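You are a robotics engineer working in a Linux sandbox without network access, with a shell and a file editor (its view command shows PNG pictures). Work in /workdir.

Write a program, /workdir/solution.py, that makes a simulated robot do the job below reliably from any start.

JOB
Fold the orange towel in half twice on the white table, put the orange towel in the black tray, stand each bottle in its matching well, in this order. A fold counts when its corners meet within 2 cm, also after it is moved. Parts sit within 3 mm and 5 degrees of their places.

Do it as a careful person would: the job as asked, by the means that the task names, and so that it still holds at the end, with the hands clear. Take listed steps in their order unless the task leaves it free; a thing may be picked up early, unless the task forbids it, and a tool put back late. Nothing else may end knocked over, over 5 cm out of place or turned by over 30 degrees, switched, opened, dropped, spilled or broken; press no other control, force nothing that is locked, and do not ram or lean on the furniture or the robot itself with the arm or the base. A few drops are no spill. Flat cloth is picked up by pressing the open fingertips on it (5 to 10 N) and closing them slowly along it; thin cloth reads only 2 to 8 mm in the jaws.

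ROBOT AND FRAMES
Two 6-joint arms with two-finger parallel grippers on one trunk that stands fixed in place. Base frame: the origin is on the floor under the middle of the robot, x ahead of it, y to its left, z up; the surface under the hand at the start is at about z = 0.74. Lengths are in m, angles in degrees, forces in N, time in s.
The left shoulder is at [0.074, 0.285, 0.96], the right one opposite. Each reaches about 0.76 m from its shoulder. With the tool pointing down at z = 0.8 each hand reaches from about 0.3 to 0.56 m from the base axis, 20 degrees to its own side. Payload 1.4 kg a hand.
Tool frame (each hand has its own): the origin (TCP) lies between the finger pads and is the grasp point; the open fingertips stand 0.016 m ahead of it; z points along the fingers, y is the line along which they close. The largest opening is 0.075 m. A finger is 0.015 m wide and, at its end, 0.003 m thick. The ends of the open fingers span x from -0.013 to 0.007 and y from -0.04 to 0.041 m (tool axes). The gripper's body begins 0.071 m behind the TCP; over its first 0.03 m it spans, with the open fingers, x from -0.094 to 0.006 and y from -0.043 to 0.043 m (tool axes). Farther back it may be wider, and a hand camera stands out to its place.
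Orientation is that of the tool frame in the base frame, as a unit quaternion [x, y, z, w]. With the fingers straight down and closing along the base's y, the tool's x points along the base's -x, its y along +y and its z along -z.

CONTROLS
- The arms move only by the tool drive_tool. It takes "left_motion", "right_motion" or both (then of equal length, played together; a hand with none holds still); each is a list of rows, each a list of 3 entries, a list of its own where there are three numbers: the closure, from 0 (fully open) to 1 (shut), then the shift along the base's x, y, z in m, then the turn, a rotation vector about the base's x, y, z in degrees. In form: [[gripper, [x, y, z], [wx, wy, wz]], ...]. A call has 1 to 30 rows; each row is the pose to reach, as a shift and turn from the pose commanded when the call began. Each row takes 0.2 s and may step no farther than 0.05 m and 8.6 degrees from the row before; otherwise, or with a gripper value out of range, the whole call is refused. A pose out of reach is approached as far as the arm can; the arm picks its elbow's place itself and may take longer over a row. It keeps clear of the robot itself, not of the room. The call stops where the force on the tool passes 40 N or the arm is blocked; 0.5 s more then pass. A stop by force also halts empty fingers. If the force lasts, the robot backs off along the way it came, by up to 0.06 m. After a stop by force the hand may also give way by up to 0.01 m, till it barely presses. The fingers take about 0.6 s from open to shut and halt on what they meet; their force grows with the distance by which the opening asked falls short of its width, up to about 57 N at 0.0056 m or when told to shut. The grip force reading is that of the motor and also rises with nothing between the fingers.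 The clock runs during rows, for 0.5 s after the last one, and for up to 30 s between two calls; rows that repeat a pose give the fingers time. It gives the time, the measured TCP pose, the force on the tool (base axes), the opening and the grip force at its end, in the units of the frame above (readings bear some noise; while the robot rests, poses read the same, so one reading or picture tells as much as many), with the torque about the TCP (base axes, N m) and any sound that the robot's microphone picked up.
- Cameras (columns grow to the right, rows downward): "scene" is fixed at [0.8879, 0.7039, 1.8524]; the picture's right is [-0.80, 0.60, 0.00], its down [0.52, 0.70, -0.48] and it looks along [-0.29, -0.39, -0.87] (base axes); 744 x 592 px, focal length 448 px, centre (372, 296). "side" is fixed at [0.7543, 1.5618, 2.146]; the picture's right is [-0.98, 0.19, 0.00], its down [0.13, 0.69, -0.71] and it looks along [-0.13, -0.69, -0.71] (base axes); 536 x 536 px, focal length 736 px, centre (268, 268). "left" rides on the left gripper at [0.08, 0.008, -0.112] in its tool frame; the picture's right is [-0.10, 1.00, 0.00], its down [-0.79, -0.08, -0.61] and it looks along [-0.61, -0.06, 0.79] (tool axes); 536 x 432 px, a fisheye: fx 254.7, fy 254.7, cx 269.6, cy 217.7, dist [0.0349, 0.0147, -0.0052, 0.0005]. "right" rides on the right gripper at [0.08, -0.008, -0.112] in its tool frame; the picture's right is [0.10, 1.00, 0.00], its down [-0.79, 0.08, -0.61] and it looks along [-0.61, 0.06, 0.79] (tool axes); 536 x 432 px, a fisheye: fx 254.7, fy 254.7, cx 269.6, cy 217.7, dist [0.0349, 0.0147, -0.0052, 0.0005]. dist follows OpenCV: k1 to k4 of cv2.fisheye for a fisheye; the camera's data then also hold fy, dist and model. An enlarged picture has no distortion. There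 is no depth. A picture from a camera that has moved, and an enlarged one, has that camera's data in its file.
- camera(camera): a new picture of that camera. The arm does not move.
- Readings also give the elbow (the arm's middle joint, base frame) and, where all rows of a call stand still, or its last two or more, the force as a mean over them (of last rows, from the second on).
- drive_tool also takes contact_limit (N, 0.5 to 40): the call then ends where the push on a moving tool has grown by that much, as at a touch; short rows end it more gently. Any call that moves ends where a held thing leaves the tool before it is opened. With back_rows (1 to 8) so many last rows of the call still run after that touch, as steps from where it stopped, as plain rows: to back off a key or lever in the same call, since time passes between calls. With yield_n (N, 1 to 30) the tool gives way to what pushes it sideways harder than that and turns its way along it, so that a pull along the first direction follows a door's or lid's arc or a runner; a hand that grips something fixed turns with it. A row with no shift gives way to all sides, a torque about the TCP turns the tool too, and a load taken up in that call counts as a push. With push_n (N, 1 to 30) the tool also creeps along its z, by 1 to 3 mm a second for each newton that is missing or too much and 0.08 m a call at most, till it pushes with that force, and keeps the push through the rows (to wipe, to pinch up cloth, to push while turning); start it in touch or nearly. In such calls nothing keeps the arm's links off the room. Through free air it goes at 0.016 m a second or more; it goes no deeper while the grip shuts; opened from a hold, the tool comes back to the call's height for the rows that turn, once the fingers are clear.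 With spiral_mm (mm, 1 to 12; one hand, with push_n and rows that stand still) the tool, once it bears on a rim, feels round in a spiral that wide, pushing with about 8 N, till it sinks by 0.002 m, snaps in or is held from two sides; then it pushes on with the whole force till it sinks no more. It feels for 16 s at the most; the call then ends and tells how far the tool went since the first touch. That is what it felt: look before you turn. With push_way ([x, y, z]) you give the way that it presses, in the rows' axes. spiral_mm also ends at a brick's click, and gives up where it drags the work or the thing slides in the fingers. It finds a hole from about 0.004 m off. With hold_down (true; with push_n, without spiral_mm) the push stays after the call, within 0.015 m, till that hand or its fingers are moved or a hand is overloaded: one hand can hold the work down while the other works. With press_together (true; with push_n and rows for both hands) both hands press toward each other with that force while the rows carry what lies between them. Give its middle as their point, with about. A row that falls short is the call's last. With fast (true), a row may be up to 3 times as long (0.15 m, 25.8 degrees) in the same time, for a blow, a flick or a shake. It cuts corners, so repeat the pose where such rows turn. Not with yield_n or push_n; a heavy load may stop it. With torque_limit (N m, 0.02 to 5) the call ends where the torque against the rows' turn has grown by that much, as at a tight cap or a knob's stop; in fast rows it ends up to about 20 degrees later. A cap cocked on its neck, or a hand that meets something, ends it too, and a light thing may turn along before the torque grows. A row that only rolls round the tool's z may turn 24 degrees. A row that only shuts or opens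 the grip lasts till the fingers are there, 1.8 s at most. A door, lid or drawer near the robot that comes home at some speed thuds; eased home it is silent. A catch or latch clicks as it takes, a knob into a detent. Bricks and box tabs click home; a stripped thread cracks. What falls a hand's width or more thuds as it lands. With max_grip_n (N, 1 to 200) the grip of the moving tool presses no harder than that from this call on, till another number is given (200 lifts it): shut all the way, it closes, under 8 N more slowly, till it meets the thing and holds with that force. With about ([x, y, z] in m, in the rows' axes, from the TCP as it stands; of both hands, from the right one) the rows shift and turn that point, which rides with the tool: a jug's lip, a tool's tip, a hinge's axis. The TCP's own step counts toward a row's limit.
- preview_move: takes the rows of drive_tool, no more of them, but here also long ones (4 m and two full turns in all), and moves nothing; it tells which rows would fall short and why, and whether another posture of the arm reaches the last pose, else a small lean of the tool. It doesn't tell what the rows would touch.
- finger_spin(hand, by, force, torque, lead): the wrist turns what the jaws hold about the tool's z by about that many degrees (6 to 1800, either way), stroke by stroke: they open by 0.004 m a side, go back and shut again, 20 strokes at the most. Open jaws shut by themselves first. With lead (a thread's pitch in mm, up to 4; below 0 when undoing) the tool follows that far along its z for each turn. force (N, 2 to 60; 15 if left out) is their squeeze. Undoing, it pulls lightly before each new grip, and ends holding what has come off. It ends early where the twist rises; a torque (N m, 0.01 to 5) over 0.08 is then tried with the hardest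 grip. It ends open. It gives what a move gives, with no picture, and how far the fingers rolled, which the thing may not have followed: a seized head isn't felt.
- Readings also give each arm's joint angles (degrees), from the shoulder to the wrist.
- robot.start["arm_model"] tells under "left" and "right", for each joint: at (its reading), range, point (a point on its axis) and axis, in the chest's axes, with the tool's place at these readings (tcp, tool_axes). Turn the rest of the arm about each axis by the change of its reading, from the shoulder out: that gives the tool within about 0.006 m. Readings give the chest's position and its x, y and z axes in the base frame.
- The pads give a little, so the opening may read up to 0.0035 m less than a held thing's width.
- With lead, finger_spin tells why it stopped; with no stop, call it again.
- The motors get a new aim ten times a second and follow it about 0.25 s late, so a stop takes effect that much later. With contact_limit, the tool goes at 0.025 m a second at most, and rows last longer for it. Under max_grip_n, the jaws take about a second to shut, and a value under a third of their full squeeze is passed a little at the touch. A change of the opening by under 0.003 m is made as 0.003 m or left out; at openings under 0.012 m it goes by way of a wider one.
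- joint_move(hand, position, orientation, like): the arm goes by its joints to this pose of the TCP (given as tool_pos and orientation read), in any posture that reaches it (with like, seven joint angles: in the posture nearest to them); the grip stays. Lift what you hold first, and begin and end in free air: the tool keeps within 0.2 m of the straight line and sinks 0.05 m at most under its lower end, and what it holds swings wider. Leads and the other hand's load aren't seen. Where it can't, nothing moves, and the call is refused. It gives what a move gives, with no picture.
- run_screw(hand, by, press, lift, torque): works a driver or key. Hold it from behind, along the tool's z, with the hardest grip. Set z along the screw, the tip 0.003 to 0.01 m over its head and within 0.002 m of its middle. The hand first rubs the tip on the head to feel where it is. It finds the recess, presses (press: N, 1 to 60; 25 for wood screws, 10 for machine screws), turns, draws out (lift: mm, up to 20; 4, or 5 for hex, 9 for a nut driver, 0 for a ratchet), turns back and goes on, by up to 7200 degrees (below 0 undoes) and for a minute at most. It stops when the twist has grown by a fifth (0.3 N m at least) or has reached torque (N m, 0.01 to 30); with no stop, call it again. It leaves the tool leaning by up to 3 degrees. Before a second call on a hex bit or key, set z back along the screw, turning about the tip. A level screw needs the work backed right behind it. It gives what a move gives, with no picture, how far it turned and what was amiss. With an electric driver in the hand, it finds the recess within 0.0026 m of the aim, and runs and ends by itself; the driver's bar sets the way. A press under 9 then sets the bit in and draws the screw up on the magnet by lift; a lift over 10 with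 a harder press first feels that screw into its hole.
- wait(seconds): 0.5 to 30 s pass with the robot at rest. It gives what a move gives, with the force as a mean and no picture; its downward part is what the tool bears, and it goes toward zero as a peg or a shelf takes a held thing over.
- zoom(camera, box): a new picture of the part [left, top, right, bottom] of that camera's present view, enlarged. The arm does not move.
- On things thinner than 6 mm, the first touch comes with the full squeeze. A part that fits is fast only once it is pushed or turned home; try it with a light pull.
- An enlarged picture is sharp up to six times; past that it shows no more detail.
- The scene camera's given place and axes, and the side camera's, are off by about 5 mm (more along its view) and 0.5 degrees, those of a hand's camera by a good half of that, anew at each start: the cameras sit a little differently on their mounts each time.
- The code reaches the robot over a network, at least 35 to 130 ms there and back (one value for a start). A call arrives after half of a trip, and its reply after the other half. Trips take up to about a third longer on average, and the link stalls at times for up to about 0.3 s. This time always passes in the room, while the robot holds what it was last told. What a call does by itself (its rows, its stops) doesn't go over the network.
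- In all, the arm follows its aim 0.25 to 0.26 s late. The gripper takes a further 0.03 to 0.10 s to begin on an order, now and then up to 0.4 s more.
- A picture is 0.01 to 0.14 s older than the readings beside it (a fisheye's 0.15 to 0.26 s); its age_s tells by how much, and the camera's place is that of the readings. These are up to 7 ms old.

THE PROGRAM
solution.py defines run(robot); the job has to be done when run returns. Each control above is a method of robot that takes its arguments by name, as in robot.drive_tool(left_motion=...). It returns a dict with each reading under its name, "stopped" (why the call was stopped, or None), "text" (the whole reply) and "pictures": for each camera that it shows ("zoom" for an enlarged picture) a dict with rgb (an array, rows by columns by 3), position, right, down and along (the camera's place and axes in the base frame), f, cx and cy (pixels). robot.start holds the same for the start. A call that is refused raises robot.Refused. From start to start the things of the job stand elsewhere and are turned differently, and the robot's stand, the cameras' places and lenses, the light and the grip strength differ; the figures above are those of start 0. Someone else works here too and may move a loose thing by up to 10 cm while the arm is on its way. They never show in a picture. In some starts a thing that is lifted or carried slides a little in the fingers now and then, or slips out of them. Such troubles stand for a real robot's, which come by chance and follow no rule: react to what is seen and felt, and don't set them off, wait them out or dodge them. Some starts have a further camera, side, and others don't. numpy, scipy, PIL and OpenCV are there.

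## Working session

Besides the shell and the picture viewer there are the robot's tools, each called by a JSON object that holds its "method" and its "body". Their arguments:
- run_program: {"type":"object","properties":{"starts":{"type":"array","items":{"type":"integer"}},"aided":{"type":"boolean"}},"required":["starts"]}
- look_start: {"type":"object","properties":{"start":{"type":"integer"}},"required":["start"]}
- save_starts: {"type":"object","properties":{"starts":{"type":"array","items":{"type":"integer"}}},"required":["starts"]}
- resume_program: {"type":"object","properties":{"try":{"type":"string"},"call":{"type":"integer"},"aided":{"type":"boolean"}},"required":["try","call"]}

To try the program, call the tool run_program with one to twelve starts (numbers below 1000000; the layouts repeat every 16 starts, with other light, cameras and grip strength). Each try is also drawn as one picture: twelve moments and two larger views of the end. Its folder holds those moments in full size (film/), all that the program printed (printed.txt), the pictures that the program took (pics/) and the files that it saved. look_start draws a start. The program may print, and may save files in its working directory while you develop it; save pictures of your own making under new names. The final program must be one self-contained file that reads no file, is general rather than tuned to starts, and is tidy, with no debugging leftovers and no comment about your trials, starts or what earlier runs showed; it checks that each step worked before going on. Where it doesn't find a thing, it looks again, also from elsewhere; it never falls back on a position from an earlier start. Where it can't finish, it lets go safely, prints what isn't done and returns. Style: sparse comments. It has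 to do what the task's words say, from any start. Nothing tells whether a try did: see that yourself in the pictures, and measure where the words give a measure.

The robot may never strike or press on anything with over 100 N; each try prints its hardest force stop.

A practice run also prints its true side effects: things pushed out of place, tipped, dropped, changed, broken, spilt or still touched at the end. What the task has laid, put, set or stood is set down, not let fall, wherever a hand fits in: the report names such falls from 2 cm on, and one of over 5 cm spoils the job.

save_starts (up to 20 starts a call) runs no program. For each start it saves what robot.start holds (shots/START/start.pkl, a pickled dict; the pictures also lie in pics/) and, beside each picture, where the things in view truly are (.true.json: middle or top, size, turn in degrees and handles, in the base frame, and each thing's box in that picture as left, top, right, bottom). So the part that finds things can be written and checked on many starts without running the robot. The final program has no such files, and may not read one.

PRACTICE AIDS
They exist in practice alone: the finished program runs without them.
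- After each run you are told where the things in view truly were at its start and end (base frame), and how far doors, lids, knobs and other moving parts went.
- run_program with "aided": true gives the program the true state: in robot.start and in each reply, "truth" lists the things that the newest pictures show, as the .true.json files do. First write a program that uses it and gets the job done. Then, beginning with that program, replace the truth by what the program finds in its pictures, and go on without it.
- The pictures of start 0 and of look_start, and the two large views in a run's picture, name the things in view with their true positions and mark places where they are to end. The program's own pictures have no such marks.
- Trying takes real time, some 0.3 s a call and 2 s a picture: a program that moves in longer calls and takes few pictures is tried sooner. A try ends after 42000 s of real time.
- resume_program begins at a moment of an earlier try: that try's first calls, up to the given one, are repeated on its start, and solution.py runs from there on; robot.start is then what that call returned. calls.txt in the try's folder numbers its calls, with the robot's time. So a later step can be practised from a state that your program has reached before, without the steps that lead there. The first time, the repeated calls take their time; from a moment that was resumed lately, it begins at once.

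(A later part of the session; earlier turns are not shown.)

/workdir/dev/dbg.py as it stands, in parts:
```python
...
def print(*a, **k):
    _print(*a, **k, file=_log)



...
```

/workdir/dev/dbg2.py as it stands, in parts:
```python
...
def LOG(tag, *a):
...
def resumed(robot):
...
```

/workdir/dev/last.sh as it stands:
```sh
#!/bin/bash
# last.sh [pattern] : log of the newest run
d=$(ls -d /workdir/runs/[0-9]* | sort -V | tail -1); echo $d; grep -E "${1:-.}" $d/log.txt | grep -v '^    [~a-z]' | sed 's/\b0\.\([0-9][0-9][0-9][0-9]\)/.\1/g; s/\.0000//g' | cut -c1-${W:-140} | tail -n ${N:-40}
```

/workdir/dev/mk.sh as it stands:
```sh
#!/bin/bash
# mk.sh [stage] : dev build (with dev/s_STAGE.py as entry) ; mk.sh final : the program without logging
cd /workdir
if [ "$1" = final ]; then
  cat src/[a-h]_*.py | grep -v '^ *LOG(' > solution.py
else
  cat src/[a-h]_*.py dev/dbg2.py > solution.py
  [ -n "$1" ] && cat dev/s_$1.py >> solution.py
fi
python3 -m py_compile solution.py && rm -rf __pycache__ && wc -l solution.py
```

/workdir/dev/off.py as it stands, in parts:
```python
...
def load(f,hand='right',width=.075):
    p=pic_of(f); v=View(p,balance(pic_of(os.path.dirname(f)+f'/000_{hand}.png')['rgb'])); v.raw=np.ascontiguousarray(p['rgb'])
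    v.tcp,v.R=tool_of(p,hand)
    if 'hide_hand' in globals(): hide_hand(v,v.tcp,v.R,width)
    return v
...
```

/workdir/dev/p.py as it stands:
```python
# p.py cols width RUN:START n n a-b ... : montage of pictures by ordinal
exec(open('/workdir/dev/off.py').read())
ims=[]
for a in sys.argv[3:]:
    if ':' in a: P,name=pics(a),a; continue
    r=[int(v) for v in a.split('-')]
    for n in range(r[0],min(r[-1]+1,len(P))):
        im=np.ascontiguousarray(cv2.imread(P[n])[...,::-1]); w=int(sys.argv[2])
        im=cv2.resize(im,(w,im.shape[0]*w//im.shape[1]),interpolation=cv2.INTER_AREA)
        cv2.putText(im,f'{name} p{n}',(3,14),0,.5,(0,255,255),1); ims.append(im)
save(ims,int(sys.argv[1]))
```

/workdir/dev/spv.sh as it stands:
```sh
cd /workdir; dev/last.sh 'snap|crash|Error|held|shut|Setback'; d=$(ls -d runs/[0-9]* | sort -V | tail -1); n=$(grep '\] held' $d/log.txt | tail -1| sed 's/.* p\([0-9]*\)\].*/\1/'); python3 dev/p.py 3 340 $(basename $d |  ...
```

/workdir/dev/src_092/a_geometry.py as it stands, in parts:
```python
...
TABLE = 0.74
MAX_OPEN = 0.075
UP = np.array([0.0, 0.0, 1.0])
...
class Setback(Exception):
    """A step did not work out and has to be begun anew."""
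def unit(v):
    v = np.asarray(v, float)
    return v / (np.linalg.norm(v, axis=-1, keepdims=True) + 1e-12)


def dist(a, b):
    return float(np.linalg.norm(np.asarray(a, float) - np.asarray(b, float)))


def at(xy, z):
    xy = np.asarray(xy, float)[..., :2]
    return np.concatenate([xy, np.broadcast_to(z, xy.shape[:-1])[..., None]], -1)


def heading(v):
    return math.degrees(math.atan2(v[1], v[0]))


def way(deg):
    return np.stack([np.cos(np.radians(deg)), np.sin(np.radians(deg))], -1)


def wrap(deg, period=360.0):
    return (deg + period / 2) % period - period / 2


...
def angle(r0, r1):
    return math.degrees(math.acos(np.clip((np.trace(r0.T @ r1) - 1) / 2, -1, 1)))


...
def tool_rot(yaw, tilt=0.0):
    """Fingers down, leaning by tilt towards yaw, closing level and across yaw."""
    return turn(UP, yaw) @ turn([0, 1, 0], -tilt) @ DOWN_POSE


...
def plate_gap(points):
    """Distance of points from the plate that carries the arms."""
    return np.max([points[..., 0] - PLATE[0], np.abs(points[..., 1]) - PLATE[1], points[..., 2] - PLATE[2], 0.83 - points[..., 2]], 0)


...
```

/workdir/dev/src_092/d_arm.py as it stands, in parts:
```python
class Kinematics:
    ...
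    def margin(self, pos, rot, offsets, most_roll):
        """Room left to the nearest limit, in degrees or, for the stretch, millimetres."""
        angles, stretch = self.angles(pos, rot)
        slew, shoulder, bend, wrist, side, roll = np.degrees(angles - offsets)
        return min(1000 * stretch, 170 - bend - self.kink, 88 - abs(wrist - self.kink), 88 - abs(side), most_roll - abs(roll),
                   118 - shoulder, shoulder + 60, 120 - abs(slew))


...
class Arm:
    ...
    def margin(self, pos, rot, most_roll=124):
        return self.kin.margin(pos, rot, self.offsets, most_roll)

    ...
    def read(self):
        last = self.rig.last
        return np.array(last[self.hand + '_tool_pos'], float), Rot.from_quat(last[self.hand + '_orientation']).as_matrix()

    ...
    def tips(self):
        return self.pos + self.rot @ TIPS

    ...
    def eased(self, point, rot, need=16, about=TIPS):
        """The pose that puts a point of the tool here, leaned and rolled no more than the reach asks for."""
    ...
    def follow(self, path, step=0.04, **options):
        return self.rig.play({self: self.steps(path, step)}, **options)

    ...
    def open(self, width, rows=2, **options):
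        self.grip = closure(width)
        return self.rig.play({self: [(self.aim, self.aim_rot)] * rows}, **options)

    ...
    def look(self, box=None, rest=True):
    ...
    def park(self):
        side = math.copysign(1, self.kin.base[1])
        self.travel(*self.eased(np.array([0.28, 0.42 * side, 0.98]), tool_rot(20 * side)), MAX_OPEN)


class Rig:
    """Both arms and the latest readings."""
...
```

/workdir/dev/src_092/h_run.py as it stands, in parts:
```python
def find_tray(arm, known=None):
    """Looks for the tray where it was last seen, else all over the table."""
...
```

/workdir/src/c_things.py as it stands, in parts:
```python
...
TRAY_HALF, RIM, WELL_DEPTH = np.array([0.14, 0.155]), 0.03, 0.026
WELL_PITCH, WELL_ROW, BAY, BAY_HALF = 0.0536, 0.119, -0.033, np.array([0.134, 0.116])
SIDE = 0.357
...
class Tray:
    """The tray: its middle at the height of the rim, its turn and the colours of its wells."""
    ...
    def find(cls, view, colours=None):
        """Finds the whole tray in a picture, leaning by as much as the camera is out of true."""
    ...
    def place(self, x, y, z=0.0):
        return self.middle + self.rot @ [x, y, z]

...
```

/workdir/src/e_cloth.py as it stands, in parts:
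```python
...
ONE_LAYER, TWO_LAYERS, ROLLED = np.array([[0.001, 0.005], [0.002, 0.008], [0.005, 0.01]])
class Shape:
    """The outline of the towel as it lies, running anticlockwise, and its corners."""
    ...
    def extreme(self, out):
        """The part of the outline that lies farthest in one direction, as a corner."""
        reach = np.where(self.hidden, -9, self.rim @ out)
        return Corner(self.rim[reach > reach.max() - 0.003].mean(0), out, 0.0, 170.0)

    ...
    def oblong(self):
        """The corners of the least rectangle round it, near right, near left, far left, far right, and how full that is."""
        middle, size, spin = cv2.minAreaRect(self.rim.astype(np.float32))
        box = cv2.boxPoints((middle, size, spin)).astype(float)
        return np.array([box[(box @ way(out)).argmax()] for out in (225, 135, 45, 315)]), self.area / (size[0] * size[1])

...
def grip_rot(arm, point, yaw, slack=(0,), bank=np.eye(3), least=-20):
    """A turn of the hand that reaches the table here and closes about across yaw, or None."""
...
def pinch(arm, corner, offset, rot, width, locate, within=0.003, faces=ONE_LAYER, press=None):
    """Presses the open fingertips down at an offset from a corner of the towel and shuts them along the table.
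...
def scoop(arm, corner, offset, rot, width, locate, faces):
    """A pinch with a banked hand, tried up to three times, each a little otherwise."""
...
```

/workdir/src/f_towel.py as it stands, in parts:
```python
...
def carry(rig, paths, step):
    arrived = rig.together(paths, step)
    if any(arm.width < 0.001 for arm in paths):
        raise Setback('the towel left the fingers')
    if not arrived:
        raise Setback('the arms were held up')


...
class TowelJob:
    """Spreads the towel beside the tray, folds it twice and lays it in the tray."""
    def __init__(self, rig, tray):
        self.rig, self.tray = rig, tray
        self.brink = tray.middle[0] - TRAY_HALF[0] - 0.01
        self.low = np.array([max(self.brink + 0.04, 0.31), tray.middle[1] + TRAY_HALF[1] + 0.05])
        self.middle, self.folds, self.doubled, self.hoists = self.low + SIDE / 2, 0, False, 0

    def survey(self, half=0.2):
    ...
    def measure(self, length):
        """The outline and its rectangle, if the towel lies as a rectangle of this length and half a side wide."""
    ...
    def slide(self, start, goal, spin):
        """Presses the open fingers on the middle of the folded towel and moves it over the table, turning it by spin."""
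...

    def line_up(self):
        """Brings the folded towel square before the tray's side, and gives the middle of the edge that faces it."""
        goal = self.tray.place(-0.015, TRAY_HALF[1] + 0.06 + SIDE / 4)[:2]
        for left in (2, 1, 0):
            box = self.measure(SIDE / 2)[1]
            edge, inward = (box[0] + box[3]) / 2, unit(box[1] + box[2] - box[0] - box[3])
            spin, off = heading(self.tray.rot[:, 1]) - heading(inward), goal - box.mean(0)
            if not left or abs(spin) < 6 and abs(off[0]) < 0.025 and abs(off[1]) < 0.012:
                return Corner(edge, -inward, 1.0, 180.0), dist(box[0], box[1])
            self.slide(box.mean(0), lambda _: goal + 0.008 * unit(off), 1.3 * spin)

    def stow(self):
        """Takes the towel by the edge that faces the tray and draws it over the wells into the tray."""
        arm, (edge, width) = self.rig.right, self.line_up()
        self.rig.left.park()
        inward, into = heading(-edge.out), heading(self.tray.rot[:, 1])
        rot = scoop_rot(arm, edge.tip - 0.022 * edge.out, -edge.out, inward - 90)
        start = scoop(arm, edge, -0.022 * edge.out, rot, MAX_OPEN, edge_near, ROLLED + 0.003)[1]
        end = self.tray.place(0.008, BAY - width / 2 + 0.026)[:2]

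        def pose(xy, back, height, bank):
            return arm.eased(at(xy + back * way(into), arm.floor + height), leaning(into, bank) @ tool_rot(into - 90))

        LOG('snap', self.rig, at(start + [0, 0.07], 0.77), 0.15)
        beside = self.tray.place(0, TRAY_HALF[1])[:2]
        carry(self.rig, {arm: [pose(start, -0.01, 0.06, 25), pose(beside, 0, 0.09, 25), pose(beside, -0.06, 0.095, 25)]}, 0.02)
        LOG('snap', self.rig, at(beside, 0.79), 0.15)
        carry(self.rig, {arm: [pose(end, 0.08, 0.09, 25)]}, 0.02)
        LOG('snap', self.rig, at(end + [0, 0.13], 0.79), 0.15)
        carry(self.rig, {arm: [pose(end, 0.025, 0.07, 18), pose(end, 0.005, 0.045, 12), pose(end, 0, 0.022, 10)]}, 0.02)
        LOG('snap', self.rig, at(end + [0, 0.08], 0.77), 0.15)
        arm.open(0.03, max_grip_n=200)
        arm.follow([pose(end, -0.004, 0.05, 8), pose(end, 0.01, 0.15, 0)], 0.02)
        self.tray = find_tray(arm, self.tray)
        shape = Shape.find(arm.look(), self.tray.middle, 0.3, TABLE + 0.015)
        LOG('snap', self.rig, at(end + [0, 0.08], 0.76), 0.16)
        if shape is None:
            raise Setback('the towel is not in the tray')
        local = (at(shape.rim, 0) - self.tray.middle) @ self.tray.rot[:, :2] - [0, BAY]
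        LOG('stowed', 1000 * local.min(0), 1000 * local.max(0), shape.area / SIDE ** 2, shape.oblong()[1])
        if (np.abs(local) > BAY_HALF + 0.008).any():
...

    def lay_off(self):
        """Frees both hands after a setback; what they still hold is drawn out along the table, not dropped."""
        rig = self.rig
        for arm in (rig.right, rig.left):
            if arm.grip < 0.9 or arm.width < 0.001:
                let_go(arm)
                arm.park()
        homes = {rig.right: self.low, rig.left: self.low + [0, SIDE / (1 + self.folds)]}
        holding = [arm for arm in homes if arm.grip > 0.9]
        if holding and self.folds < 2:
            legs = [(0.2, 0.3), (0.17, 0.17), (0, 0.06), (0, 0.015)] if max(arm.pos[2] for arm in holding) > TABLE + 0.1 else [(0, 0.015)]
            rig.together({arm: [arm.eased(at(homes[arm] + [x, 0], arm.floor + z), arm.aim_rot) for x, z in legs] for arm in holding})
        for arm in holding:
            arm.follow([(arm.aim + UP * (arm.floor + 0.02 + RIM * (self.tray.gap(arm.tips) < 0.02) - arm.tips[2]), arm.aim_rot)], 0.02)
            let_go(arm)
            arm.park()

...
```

View /tmp/m.png

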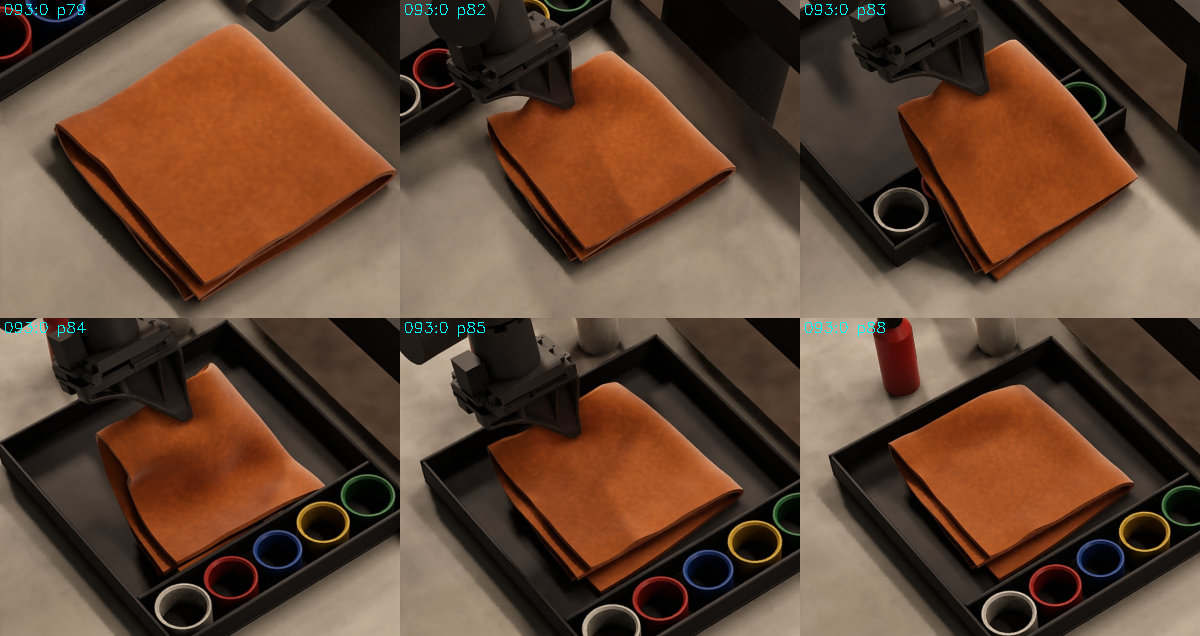

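```bash
cd /workdir; cat > dev/s_sk.py <<'EOF'
exec(open('/workdir/dev/var.py').read())


def stage(robot):
    rig, tray = resumed(robot)
    job = TowelJob(rig, tray)
    job.middle = tray.place(-0.015, TRAY_HALF[1] + 0.06 + SIDE / 4)[:2]
    arm = rig.right
    shift, which, inset, legs = KV
    box = job.measure(SIDE / 2)[1]
    if shift:
        goal = job.middle + [shift, 0]
        job.slide(box.mean(0), lambda _: goal, 0)
    shape, box = job.measure(SIDE / 2)
    rig.left.park()
    out = unit(box[which] - box.mean(0))
    corner = shape.extreme(out)
    yaw = heading(out) + 180
    rot = grip_rot(arm, corner.tip - inset * out, yaw, (0, 180), least=0)
    start = pinch(arm, corner, -inset * out, rot, MAX_OPEN, tip_near, faces=ROLLED + 0.003)[1]
    LOG('snap', rig, at(arm.tips[:2] + [0.05, 0.05], 0.8), 0.15)
    yaw = heading(-rot[:, 0])
    pose = lambda x, y, height: arm.eased(at(tray.place(x, y) if x is not None else start, arm.floor + height), tool_rot(yaw))
    for group in legs:
        arm.follow([pose(*leg) for leg in group], 0.02)
        LOG('snap', rig, at(arm.tips[:2] + [0.04, 0.05], 0.78), 0.17)
    arm.open(0.07, 4, max_grip_n=200)
    arm.shift(UP * 0.1)
    arm.park()
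    LOG('snap', rig, tray.place(0, BAY), 0.17)
EOF
cat > dev/var.py <<'EOF'
SRC='093'
KV=(0.15,0,.025,[[(None,None,.05),(.07,.13,.085),(.05,.07,.09)],[(.03,0,.09)],[(0,-.06,.08)],[(-.04,-.1,.05),(-.06,-.12,.018)]])
EOF
dev/mk.sh sk
```

```text
2059 solution.py
```

{"method": "resume_program", "body": {"try": "093_start0", "call": 328, "aided": true}}

```text
start 0: the program ran to its end; ended at 542 s after 59 calls; force stops 0; side effects: none; picture: runs/105_start0/film.png
truly, at the start (base frame, m): orange towel middle [0.423, 0.229, 0.76], its own corners [[0.398, 0.278, 0.743], [0.293, 0.218, 0.743], [0.557, 0.095, 0.746], [0.434, 0.325, 0.747]], 35% lying open; white table top [0.55, 0.065, 0.74], turned -90.0 degrees; black tray top [0.37, -0.158, 0.744], turned -90.0 degrees; glaze bottle middle [0.266, -0.332, 0.795], turned 4.0 degrees; polish bottle middle [0.383, -0.345, 0.795], turned -53.0 degrees; sealant bottle middle [0.661, -0.224, 0.79], turned -32.0 degrees; compound bottle middle [0.274, -0.435, 0.79], turned 103.0 degrees; wax bottle middle [0.682, -0.352, 0.785], turned -171.0 degrees; black tray middle [0.37, -0.125, 0.755], turned -90.0 degrees
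truly, at the end (base frame, m): orange towel middle [0.38, -0.177, 0.757], its own corners [[0.449, -0.091, 0.765], [0.464, -0.091, 0.759], [0.465, -0.091, 0.751], [0.449, -0.072, 0.749]], 26% lying open; white table top [0.55, 0.065, 0.74], turned -90.0 degrees; black tray top [0.371, -0.161, 0.744], turned -90.0 degrees; glaze bottle middle [0.266, -0.332, 0.795], turned 4.0 degrees; polish bottle middle [0.383, -0.345, 0.795], turned -53.0 degrees; sealant bottle middle [0.661, -0.224, 0.79], turned -32.0 degrees; compound bottle middle [0.274, -0.435, 0.79], turned 103.0 degrees; wax bottle middle [0.682, -0.352, 0.785], turned -171.0 degrees; black tray middle [0.37, -0.128, 0.755], turned -90.0 degrees
```

```bash
cd /workdir; bash dev/spv.sh
```

```text
/workdir/runs/105_start0
[7 p3] snap ALL 15 (438 257 743) ((11 -6 4) (5 2 11) (-3 -2 18))
[18 p6] snap ALL 15 (579 257 743) ((11 -5 4) (5 3 11) (-3 -1 18))
[44 p11] shut right [-.1838  1.1082  1.485 ] (-2.2000 -2.1000 3.5000)
[45 p11] held right .0090
[46 p12] snap ALL 17 (572 253 743) ((11 -6 4) (8 -2 11) (-5 -1 19))
[48 p13] snap ALL 16 (508 123 743) ((14 -5 5) (11 -4 11) (-2 -7 18))
[50 p14] snap ALL 25 (491 57 769) ((19 -16 8) (16 -15 16) (2 -19 22))
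[52 p15] snap ALL 19 (486 -45 765) ((-1 0 10) (-19 4 12) (-16 -2 17))
[54 p16] snap ALL 26 (448 -70 748) ((16 -20 3) (15 -19 10) (0 -19 18))
[58 p17] snap ALL 25 (449 -72 749) ((16 -19 2) (15 -19 10) (0 -19 16))
```

View /tmp/m.png

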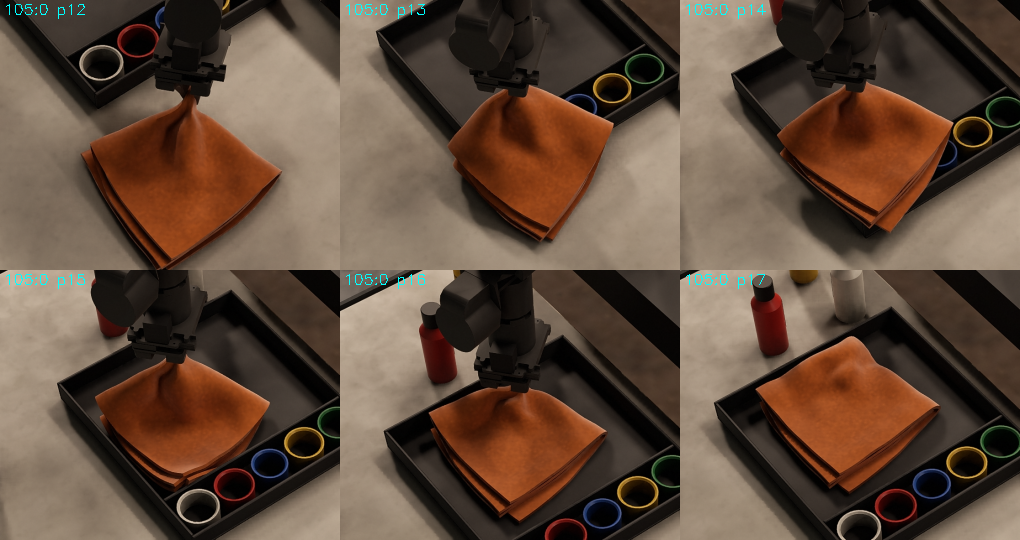

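```bash
cd /workdir; cat > dev/var.py <<'EOF'
SRC='093'
KV=(0.15,0,.022,[[(None,None,.05),(.085,.2,.11),(.075,.15,.16)],[(.06,.09,.185)],[(.04,.03,.185)],[(.02,-.02,.17)],[(-.01,-.065,.12)],[(-.04,-.1,.06),(-.06,-.12,.018)]])
EOF
dev/mk.sh sk
```

```text
2059 solution.py
```

{"method": "resume_program", "body": {"try": "093_start0", "call": 328, "aided": true}}

```text
start 0: the program ran to its end; ended at 539 s after 63 calls; force stops 0; side effects: none; picture: runs/106_start0/film.png
truly, at the start (base frame, m): orange towel middle [0.423, 0.229, 0.76], its own corners [[0.398, 0.278, 0.743], [0.293, 0.218, 0.743], [0.557, 0.095, 0.746], [0.434, 0.325, 0.747]], 35% lying open; white table top [0.55, 0.065, 0.74], turned -90.0 degrees; black tray top [0.37, -0.158, 0.744], turned -90.0 degrees; glaze bottle middle [0.266, -0.332, 0.795], turned 4.0 degrees; polish bottle middle [0.383, -0.345, 0.795], turned -53.0 degrees; sealant bottle middle [0.661, -0.224, 0.79], turned -32.0 degrees; compound bottle middle [0.274, -0.435, 0.79], turned 103.0 degrees; wax bottle middle [0.682, -0.352, 0.785], turned -171.0 degrees; black tray middle [0.37, -0.125, 0.755], turned -90.0 degrees
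truly, at the end (base frame, m): orange towel middle [0.383, -0.175, 0.76], its own corners [[0.458, -0.092, 0.766], [0.475, -0.102, 0.758], [0.469, -0.089, 0.75], [0.448, -0.07, 0.748]], 25% lying open; white table top [0.55, 0.065, 0.74], turned -90.0 degrees; black tray top [0.37, -0.16, 0.744], turned -90.0 degrees; glaze bottle middle [0.266, -0.332, 0.795], turned 4.0 degrees; polish bottle middle [0.383, -0.345, 0.795], turned -53.0 degrees; sealant bottle middle [0.661, -0.224, 0.79], turned -32.0 degrees; compound bottle middle [0.274, -0.435, 0.79], turned 103.0 degrees; wax bottle middle [0.682, -0.352, 0.785], turned -171.0 degrees; black tray middle [0.37, -0.127, 0.755], turned -90.0 degrees
```

```bash
cd /workdir; sed -i 's/p.py 3 340/p.py 4 280/' dev/spv.sh; bash dev/spv.sh
```

```text
/workdir/runs/106_start0
[7 p3] snap ALL 15 (438 257 743) ((11 -6 4) (5 2 11) (-3 -2 18))
[18 p6] snap ALL 15 (581 259 743) ((10 -6 4) (5 2 11) (-4 -2 18))
[44 p11] shut right [-1.4 -0.2  1.8] (-1.8000 -.8000 3.1000)
[45 p11] held right .0073
[46 p12] snap ALL 16 (575 252 743) ((10 -6 4) (7 -1 11) (-5 -1 18))
[48 p13] snap ALL 14 (527 106 743) ((12 -8 3) (11 -7 9) (0 -4 17))
[50 p14] snap ALL 38 (509 60 743) ((17 -16 6) (25 -29 16) (19 -21 35))
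[52 p15] snap ALL 49 (518 -14 770) ((-29 22 1) (4 -14 5) (-6 -5 15))
[54 p16] snap ALL 50 (484 -86 747) ((-28 25 1) (5 -13 4) (-2 0 9))
[56 p17] snap ALL 49 (484 -87 747) ((-27 25 1) (4 -13 10) (-3 0 17))
[58 p18] snap ALL 42 (448 -68 748) ((21 -19 2) (26 -33 10) (10 -23 18))
[62 p19] snap ALL 42 (448 -70 748) ((21 -19 2) (27 -32 10) (10 -22 18))
```

View /tmp/m.png

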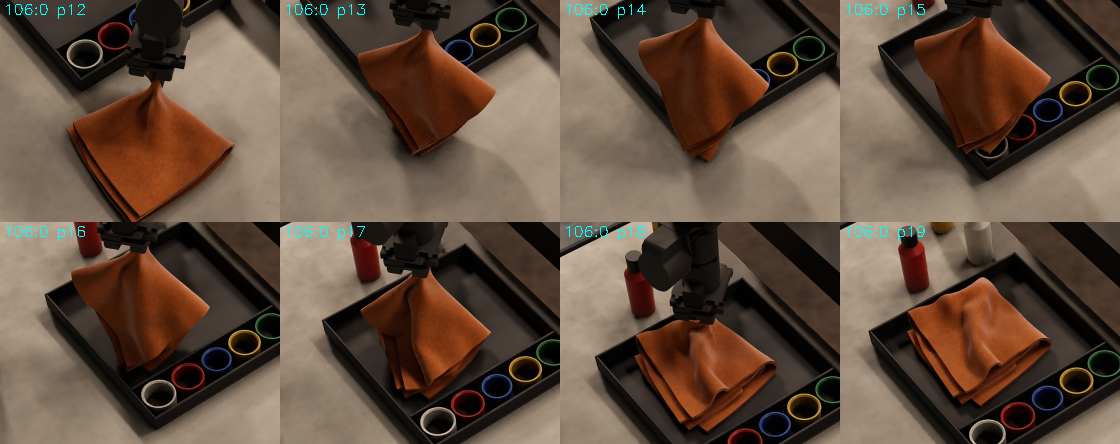

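```bash
cd /workdir; python3 - <<'EOF'
s=open('dev/s_sk.py').read()
s=s.replace("""    if shift:
        goal = job.middle + [shift, 0]
        job.slide(box.mean(0), lambda _: goal, 0)
""","""    goal = job.middle + [shift, 0.02]
    for spin in SPINS:
        job.slide(box.mean(0), lambda _: goal, spin)
        box = job.measure(SIDE / 2)[1]
""").replace("    shape, box = job.measure(SIDE / 2)\n    rig.left","    shape, box = job.measure(SIDE / 2)\n    rig.left")
open('dev/s_sk.py','w').write(s)
EOF
cat > dev/var.py <<'EOF'
SRC='093'
SPINS=(105,105)
KV=(0.15,0,.025,[[(None,None,.05),(.07,.13,.08),(.05,.07,.08)],[(.03,0,.075)],[(0,-.06,.065)],[(-.04,-.1,.045),(-.06,-.12,.018)]])
EOF
dev/mk.sh sk
```

```text
2060 solution.py
```

{"method": "resume_program", "body": {"try": "093_start0", "call": 328, "aided": true}}

```text
start 0: the program ran to its end; ended at 566 s after 72 calls; force stops 0; side effects: none; picture: runs/107_start0/film.png
truly, at the start (base frame, m): orange towel middle [0.423, 0.229, 0.76], its own corners [[0.398, 0.278, 0.743], [0.293, 0.218, 0.743], [0.557, 0.095, 0.746], [0.434, 0.325, 0.747]], 35% lying open; white table top [0.55, 0.065, 0.74], turned -90.0 degrees; black tray top [0.37, -0.158, 0.744], turned -90.0 degrees; glaze bottle middle [0.266, -0.332, 0.795], turned 4.0 degrees; polish bottle middle [0.383, -0.345, 0.795], turned -53.0 degrees; sealant bottle middle [0.661, -0.224, 0.79], turned -32.0 degrees; compound bottle middle [0.274, -0.435, 0.79], turned 103.0 degrees; wax bottle middle [0.682, -0.352, 0.785], turned -171.0 degrees; black tray middle [0.37, -0.125, 0.755], turned -90.0 degrees
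truly, at the end (base frame, m): orange towel middle [0.373, -0.174, 0.757], its own corners [[0.31, -0.26, 0.789], [0.294, -0.265, 0.772], [0.291, -0.261, 0.759], [0.296, -0.264, 0.747]], 26% lying open; white table top [0.55, 0.065, 0.74], turned -90.0 degrees; black tray top [0.37, -0.159, 0.744], turned -90.0 degrees; glaze bottle middle [0.266, -0.332, 0.795], turned 4.0 degrees; polish bottle middle [0.383, -0.345, 0.795], turned -53.0 degrees; sealant bottle middle [0.661, -0.224, 0.79], turned -32.0 degrees; compound bottle middle [0.274, -0.435, 0.79], turned 103.0 degrees; wax bottle middle [0.682, -0.352, 0.785], turned -171.0 degrees; black tray middle [0.37, -0.126, 0.755], turned -90.0 degrees
```

```bash
cd /workdir; sed -i "s/'snap|crash/'oblong|snap|crash/; s/p.py 4 280/p.py 3 340/" dev/spv.sh; bash dev/spv.sh
```

```text
/workdir/runs/107_start0
[6 p2] oblong (.1871 .1909) .9450 90
[7 p3] snap ALL 15 (438 257 743) ((11 -6 4) (5 2 11) (-3 -2 18))
[17 p5] oblong (.1879 .1894) .9452 99.8973
[18 p6] snap ALL 15 (410 250 743) ((4 11 4) (-3 4 11) (2 -4 18))
[28 p8] oblong (.1865 .1903) .9417 97.1972
[29 p9] snap ALL 17 (443 83 743) ((-11 3 4) (-4 -4 11) (6 -1 18))
[35 p11] oblong (.1864 .1903) .9419 97.1400
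[36 p12] snap ALL 17 (443 83 743) ((-11 3 4) (-4 -4 11) (6 -1 18))
[57 p16] shut right [5.4 2.6 1.9] (-3.2000 -2.6000 4.6000)
[58 p16] held right .0100
[59 p17] snap ALL 13 (447 80 762) ((-6 -1 5) (-10 -4 15) (1 2 40))
[61 p18] snap ALL 22 (414 -68 826) ((-4 1 6) (-5 3 18) (12 16 35))
[63 p19] snap ALL 22 (394 -139 825) ((-4 2 6) (-4 3 17) (12 17 34))
[65 p20] snap ALL 21 (364 -200 814) ((-4 2 7) (-5 3 18) (12 16 35))
[67 p21] snap ALL 21 (307 -260 770) ((-4 2 6) (-5 3 18) (12 16 35))
[71 p22] snap ALL 19 (296 -264 747) ((-5 3 12) (-2 -1 25) (14 4 42))
```

View /tmp/m.png

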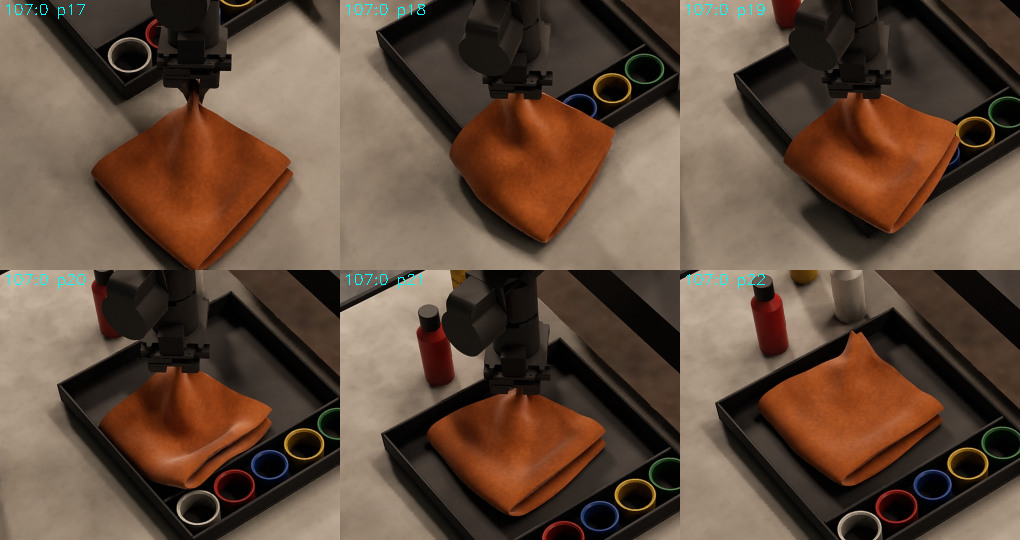

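```bash
cd /workdir; cp -r src dev/src_107; python3 - <<'EOF'
s=open('src/f_towel.py').read()
a=s.index("    def line_up(self):"); b=s.index("    def lay_off(self):")
new='''    def line_up(self):
        """Brings the folded towel before the tray's side with its loose corners pointing into the tray, and gives these."""
        base, wanted = self.rig.right.kin.base, heading(self.tray.rot[:, 0]) + 222
        places = [self.tray.place(x, TRAY_HALF[1] + 0.05 + SIDE / 4)[:2] for x in np.arange(0.06, 0.14, 0.01)]
        place = max(places, key=lambda p: -abs(dist(p, base) - 0.72))
        for left in range(4, -1, -1):
            shape, box = self.measure(SIDE / 2)
            middle = box.mean(0)
            self.loose = heading(max(box - middle, key=lambda v: v @ way(self.loose)))
            spin = wrap(wanted - self.loose)
            if abs(spin) < 8 and dist(middle, place) < 0.02 or not left:
                return shape.extreme(way(self.loose))
            goal = lambda t: place + [0, 0.015 * (abs(spin) * (1 - t) > 25)] + 0.006 * unit(place - middle)
            spin = np.clip(spin, -110, 110)
            self.loose += spin
            self.slide(middle, goal, spin + np.clip(spin / 4, -9, 9))

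    def stow(self):
        """Pinches the four loose corners together, so that they cannot part, and draws the towel over the wells into the tray."""
        arm, corner = self.rig.right, self.line_up()
        self.rig.left.park()
        self.tray = find_tray(arm, self.tray, True)
        yaw, offset = self.loose - 180, -0.025 * corner.out
        start = scoop(arm, corner, offset, grip_rot(arm, corner.tip + offset, yaw, least=0), MAX_OPEN, tip_near, ROLLED + 0.003)[1]
        pose = lambda x, y, z: arm.eased(at(self.tray.place(x, y), arm.floor + z), tool_rot(yaw))
        x, y = (at(start, 0) - self.tray.middle) @ self.tray.rot[:, :2]
        LOG('snap', self.rig, at(start + 0.05, 0.77), 0.15)
        carry(self.rig, {arm: [pose(x, y, 0.05), pose(0.06, 0.13, 0.08), pose(0.05, 0.07, 0.08), pose(0.03, 0, 0.075)]}, 0.02)
        LOG('snap', self.rig, at(arm.tips[:2] + 0.05, 0.78), 0.16)
        carry(self.rig, {arm: [pose(0, -0.06, 0.065), pose(-0.035, -0.097, 0.045), pose(-0.053, -0.115, 0.016)]}, 0.02)
        LOG('snap', self.rig, at(arm.tips[:2] + 0.05, 0.78), 0.16)
        self.flatten(pose)
        self.tray = find_tray(arm, self.tray)
        shape = Shape.find(arm.look(), self.tray.middle, 0.3, TABLE + 0.015)
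        LOG('snap', self.rig, self.tray.place(0, BAY), 0.16)
        if shape is None:
            raise Setback('the towel is not in the tray')
        local = (at(shape.rim, 0) - self.tray.middle) @ self.tray.rot[:, :2] - [0, BAY]
        LOG('stowed', 1000 * local.min(0), 1000 * local.max(0), shape.area / SIDE ** 2, shape.oblong()[1])
        if (np.abs(local) > BAY_HALF + 0.008).any():
            raise Setback('the towel hangs out of the tray')

    def flatten(self, pose):
        arm = self.rig.right
        arm.open(0.045, 4, max_grip_n=200)
        arm.follow([pose(-0.053, -0.115, 0.075)], 0.02)
        LOG('snap', self.rig, self.tray.place(-0.03, -0.09), 0.1)
        arm.grip = 1.0
        arm.follow([pose(-0.03, -0.092, 0.075), pose(-0.03, -0.092, 0.035), pose(-0.055, -0.117, 0.024), pose(-0.055, -0.117, 0.003), pose(-0.055, -0.117, 0.003)], 0.012)
        LOG('snap', self.rig, self.tray.place(-0.03, -0.09), 0.1)
        arm.follow([pose(-0.055, -0.117, 0.12)], 0.03)
        LOG('snap', self.rig, self.tray.place(-0.03, -0.09), 0.1)

'''
s=s[:a]+new+s[b:]
s=s.replace("""        self.middle, self.folds, self.doubled, self.hoists = self.low + SIDE / 2, 0, False, 0
""","""        self.middle, self.folds, self.doubled, self.hoists, self.loose = self.low + SIDE / 2, 0, False, 0, 45
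""")
s=s.replace("        self.tray = find_tray(arm, self.tray, True)\n","")
open('src/f_towel.py','w').write(s)
EOF
cat > dev/s_fa.py <<'EOF'


def stage(robot):
    rig, tray = resumed(robot)
    job = TowelJob(rig, tray)
    job.middle = tray.place(-0.015, TRAY_HALF[1] + 0.06 + SIDE / 4)[:2]
    job.folds = 2
    job.stow()
EOF
cat > dev/t_reach.py <<'EOF'
exec(open('/workdir/dev/off.py').read())
import pickle
class R:
    start=pickle.load(open('/workdir/shots/0/start.pkl','rb'))
rig=Rig(R); arm=rig.right
for x0,y0 in [(.195,.03),(.245,.03),(.145,.13),(.295,-.02),(.145,-.02),(.195,.08),(.245,.13),(.295,.08)]:
    tray=Tray(np.array([x0+.175,y0-.155,.77]),0); o=[]
    for x,y,z in [(.05,.225,0),(.06,.13,.08),(.03,0,.075),(-.035,-.097,.045),(-.055,-.117,0),(-.055,-.117,.12)]:
        p,r=arm.eased(at(tray.place(x,y),.74+z),tool_rot(42))
        body=p+np.array([[a,b,c] for a in(-.094,.1) for b in (-.045,.045) for c in(-.07,-.12)])@r.T
        o.append((round(arm.margin(p,r)),round(angle(r,tool_rot(42))),round(1000*plate_gap(body).min())))
    print(x0,y0,o)
EOF
dev/mk.sh fa; python3 dev/t_reach.py
```

```text
2046 solution.py
0.195 0.03 [(25, 16, 130), (16, 4, 155), (33, 0, 133), (51, 0, 68), (43, 0, 48), (36, 0, 61)]
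0.245 0.03 [(17, 22, 171), (22, 14, 188), (25, 0, 183), (46, 0, 118), (56, 0, 98), (33, 0, 98)]
0.145 0.13 [(21, 26, 76), (25, 14, 94), (30, 0, 83), (50, 0, 18), (43, 0, -2), (36, 0, 61)]
0.295 -0.02 [(21, 24, 216), (17, 16, 233), (17, 0, 233), (40, 0, 168), (51, 0, 148), (29, 0, 148)]
0.145 -0.02 [(23, 0, 103), (27, 0, 113), (41, 0, 83), (36, 0, 18), (28, 0, -2), (37, 0, 61)]
0.195 0.08 [(23, 24, 123), (19, 12, 144), (28, 0, 133), (49, 0, 68), (48, 0, 48), (35, 0, 61)]
0.245 0.13 [(21, 40, 161), (22, 28, 175), (19, 4, 175), (40, 0, 118), (52, 0, 98), (29, 0, 98)]
0.295 0.08 [(24, 40, 206), (17, 28, 221), (22, 8, 217), (36, 0, 168), (48, 0, 148), (26, 0, 148)]
```

{"method": "resume_program", "body": {"try": "093_start0", "call": 328, "aided": true}}

```text
start 0: the program ran to its end; ended at 561 s after 75 calls; force stops 0; side effects: none; picture: runs/108_start0/film.png
truly, at the start (base frame, m): orange towel middle [0.423, 0.229, 0.76], its own corners [[0.398, 0.278, 0.743], [0.293, 0.218, 0.743], [0.557, 0.095, 0.746], [0.434, 0.325, 0.747]], 35% lying open; white table top [0.55, 0.065, 0.74], turned -90.0 degrees; black tray top [0.37, -0.158, 0.744], turned -90.0 degrees; glaze bottle middle [0.266, -0.332, 0.795], turned 4.0 degrees; polish bottle middle [0.383, -0.345, 0.795], turned -53.0 degrees; sealant bottle middle [0.661, -0.224, 0.79], turned -32.0 degrees; compound bottle middle [0.274, -0.435, 0.79], turned 103.0 degrees; wax bottle middle [0.682, -0.352, 0.785], turned -171.0 degrees; black tray middle [0.37, -0.125, 0.755], turned -90.0 degrees
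truly, at the end (base frame, m): orange towel middle [0.384, -0.166, 0.756], its own corners [[0.309, -0.253, 0.767], [0.3, -0.258, 0.758], [0.301, -0.255, 0.752], [0.312, -0.258, 0.747]], 26% lying open; white table top [0.55, 0.065, 0.74], turned -90.0 degrees; black tray top [0.37, -0.158, 0.744], turned -90.0 degrees; glaze bottle middle [0.266, -0.332, 0.795], turned 4.0 degrees; polish bottle middle [0.383, -0.345, 0.795], turned -53.0 degrees; sealant bottle middle [0.661, -0.224, 0.79], turned -32.0 degrees; compound bottle middle [0.274, -0.435, 0.79], turned 103.0 degrees; wax bottle middle [0.682, -0.352, 0.785], turned -171.0 degrees; black tray middle [0.37, -0.125, 0.755], turned -90.0 degrees
```

```bash
cd /workdir; sed -i "s/'oblong|snap/'stowed|oblong|snap/" dev/spv.sh; bash dev/spv.sh
```

```text
/workdir/runs/108_start0
[6 p2] oblong (.1833 .1960) .9395 87.6672
[7 p3] snap ALL 15 (438 257 743) ((11 -6 4) (5 2 11) (-3 -2 18))
[17 p5] oblong (.1904 .1932) .9408 63.4365
[18 p6] snap ALL 13 (563 57 743) ((-10 -7 4) (0 -6 11) (-1 3 18))
[28 p8] oblong (.1837 .1907) .9501 81.3994
[29 p9] snap ALL 15 (416 99 743) ((-10 7 4) (-6 -1 11) (4 2 18))
[55 p14] shut right [4.3 1.7 2.5] (-.3000 1 .6000)
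[56 p14] held right .0095
[57 p15] snap ALL 12 (419 95 761) ((-5 1 9) (-8 1 20) (1 9 41))
[59 p16] snap ALL 21 (389 -135 823) ((-2 2 9) (-2 4 20) (13 17 35))
[61 p17] snap ALL 21 (312 -249 769) ((-3 2 9) (-2 4 20) (12 16 36))
[64 p18] snap ALL 12 (311 -258 747) ((-10 3 6) (-9 2 19) (0 10 32))
[66 p19] snap ALL 13 (313 -259 745) ((-12 4 2) (-12 1 5) (-3 7 7))
[68 p20] snap ALL 12 (312 -258 747) ((-11 3 5) (-12 0 11) (-3 5 20))
[74 p23] snap ALL 12 (312 -258 747) ((-11 3 5) (-12 0 11) (-3 5 20))
[74 p23] stowed [ -76.4 -106. ] [120.   96.9] .2797 .9186
```

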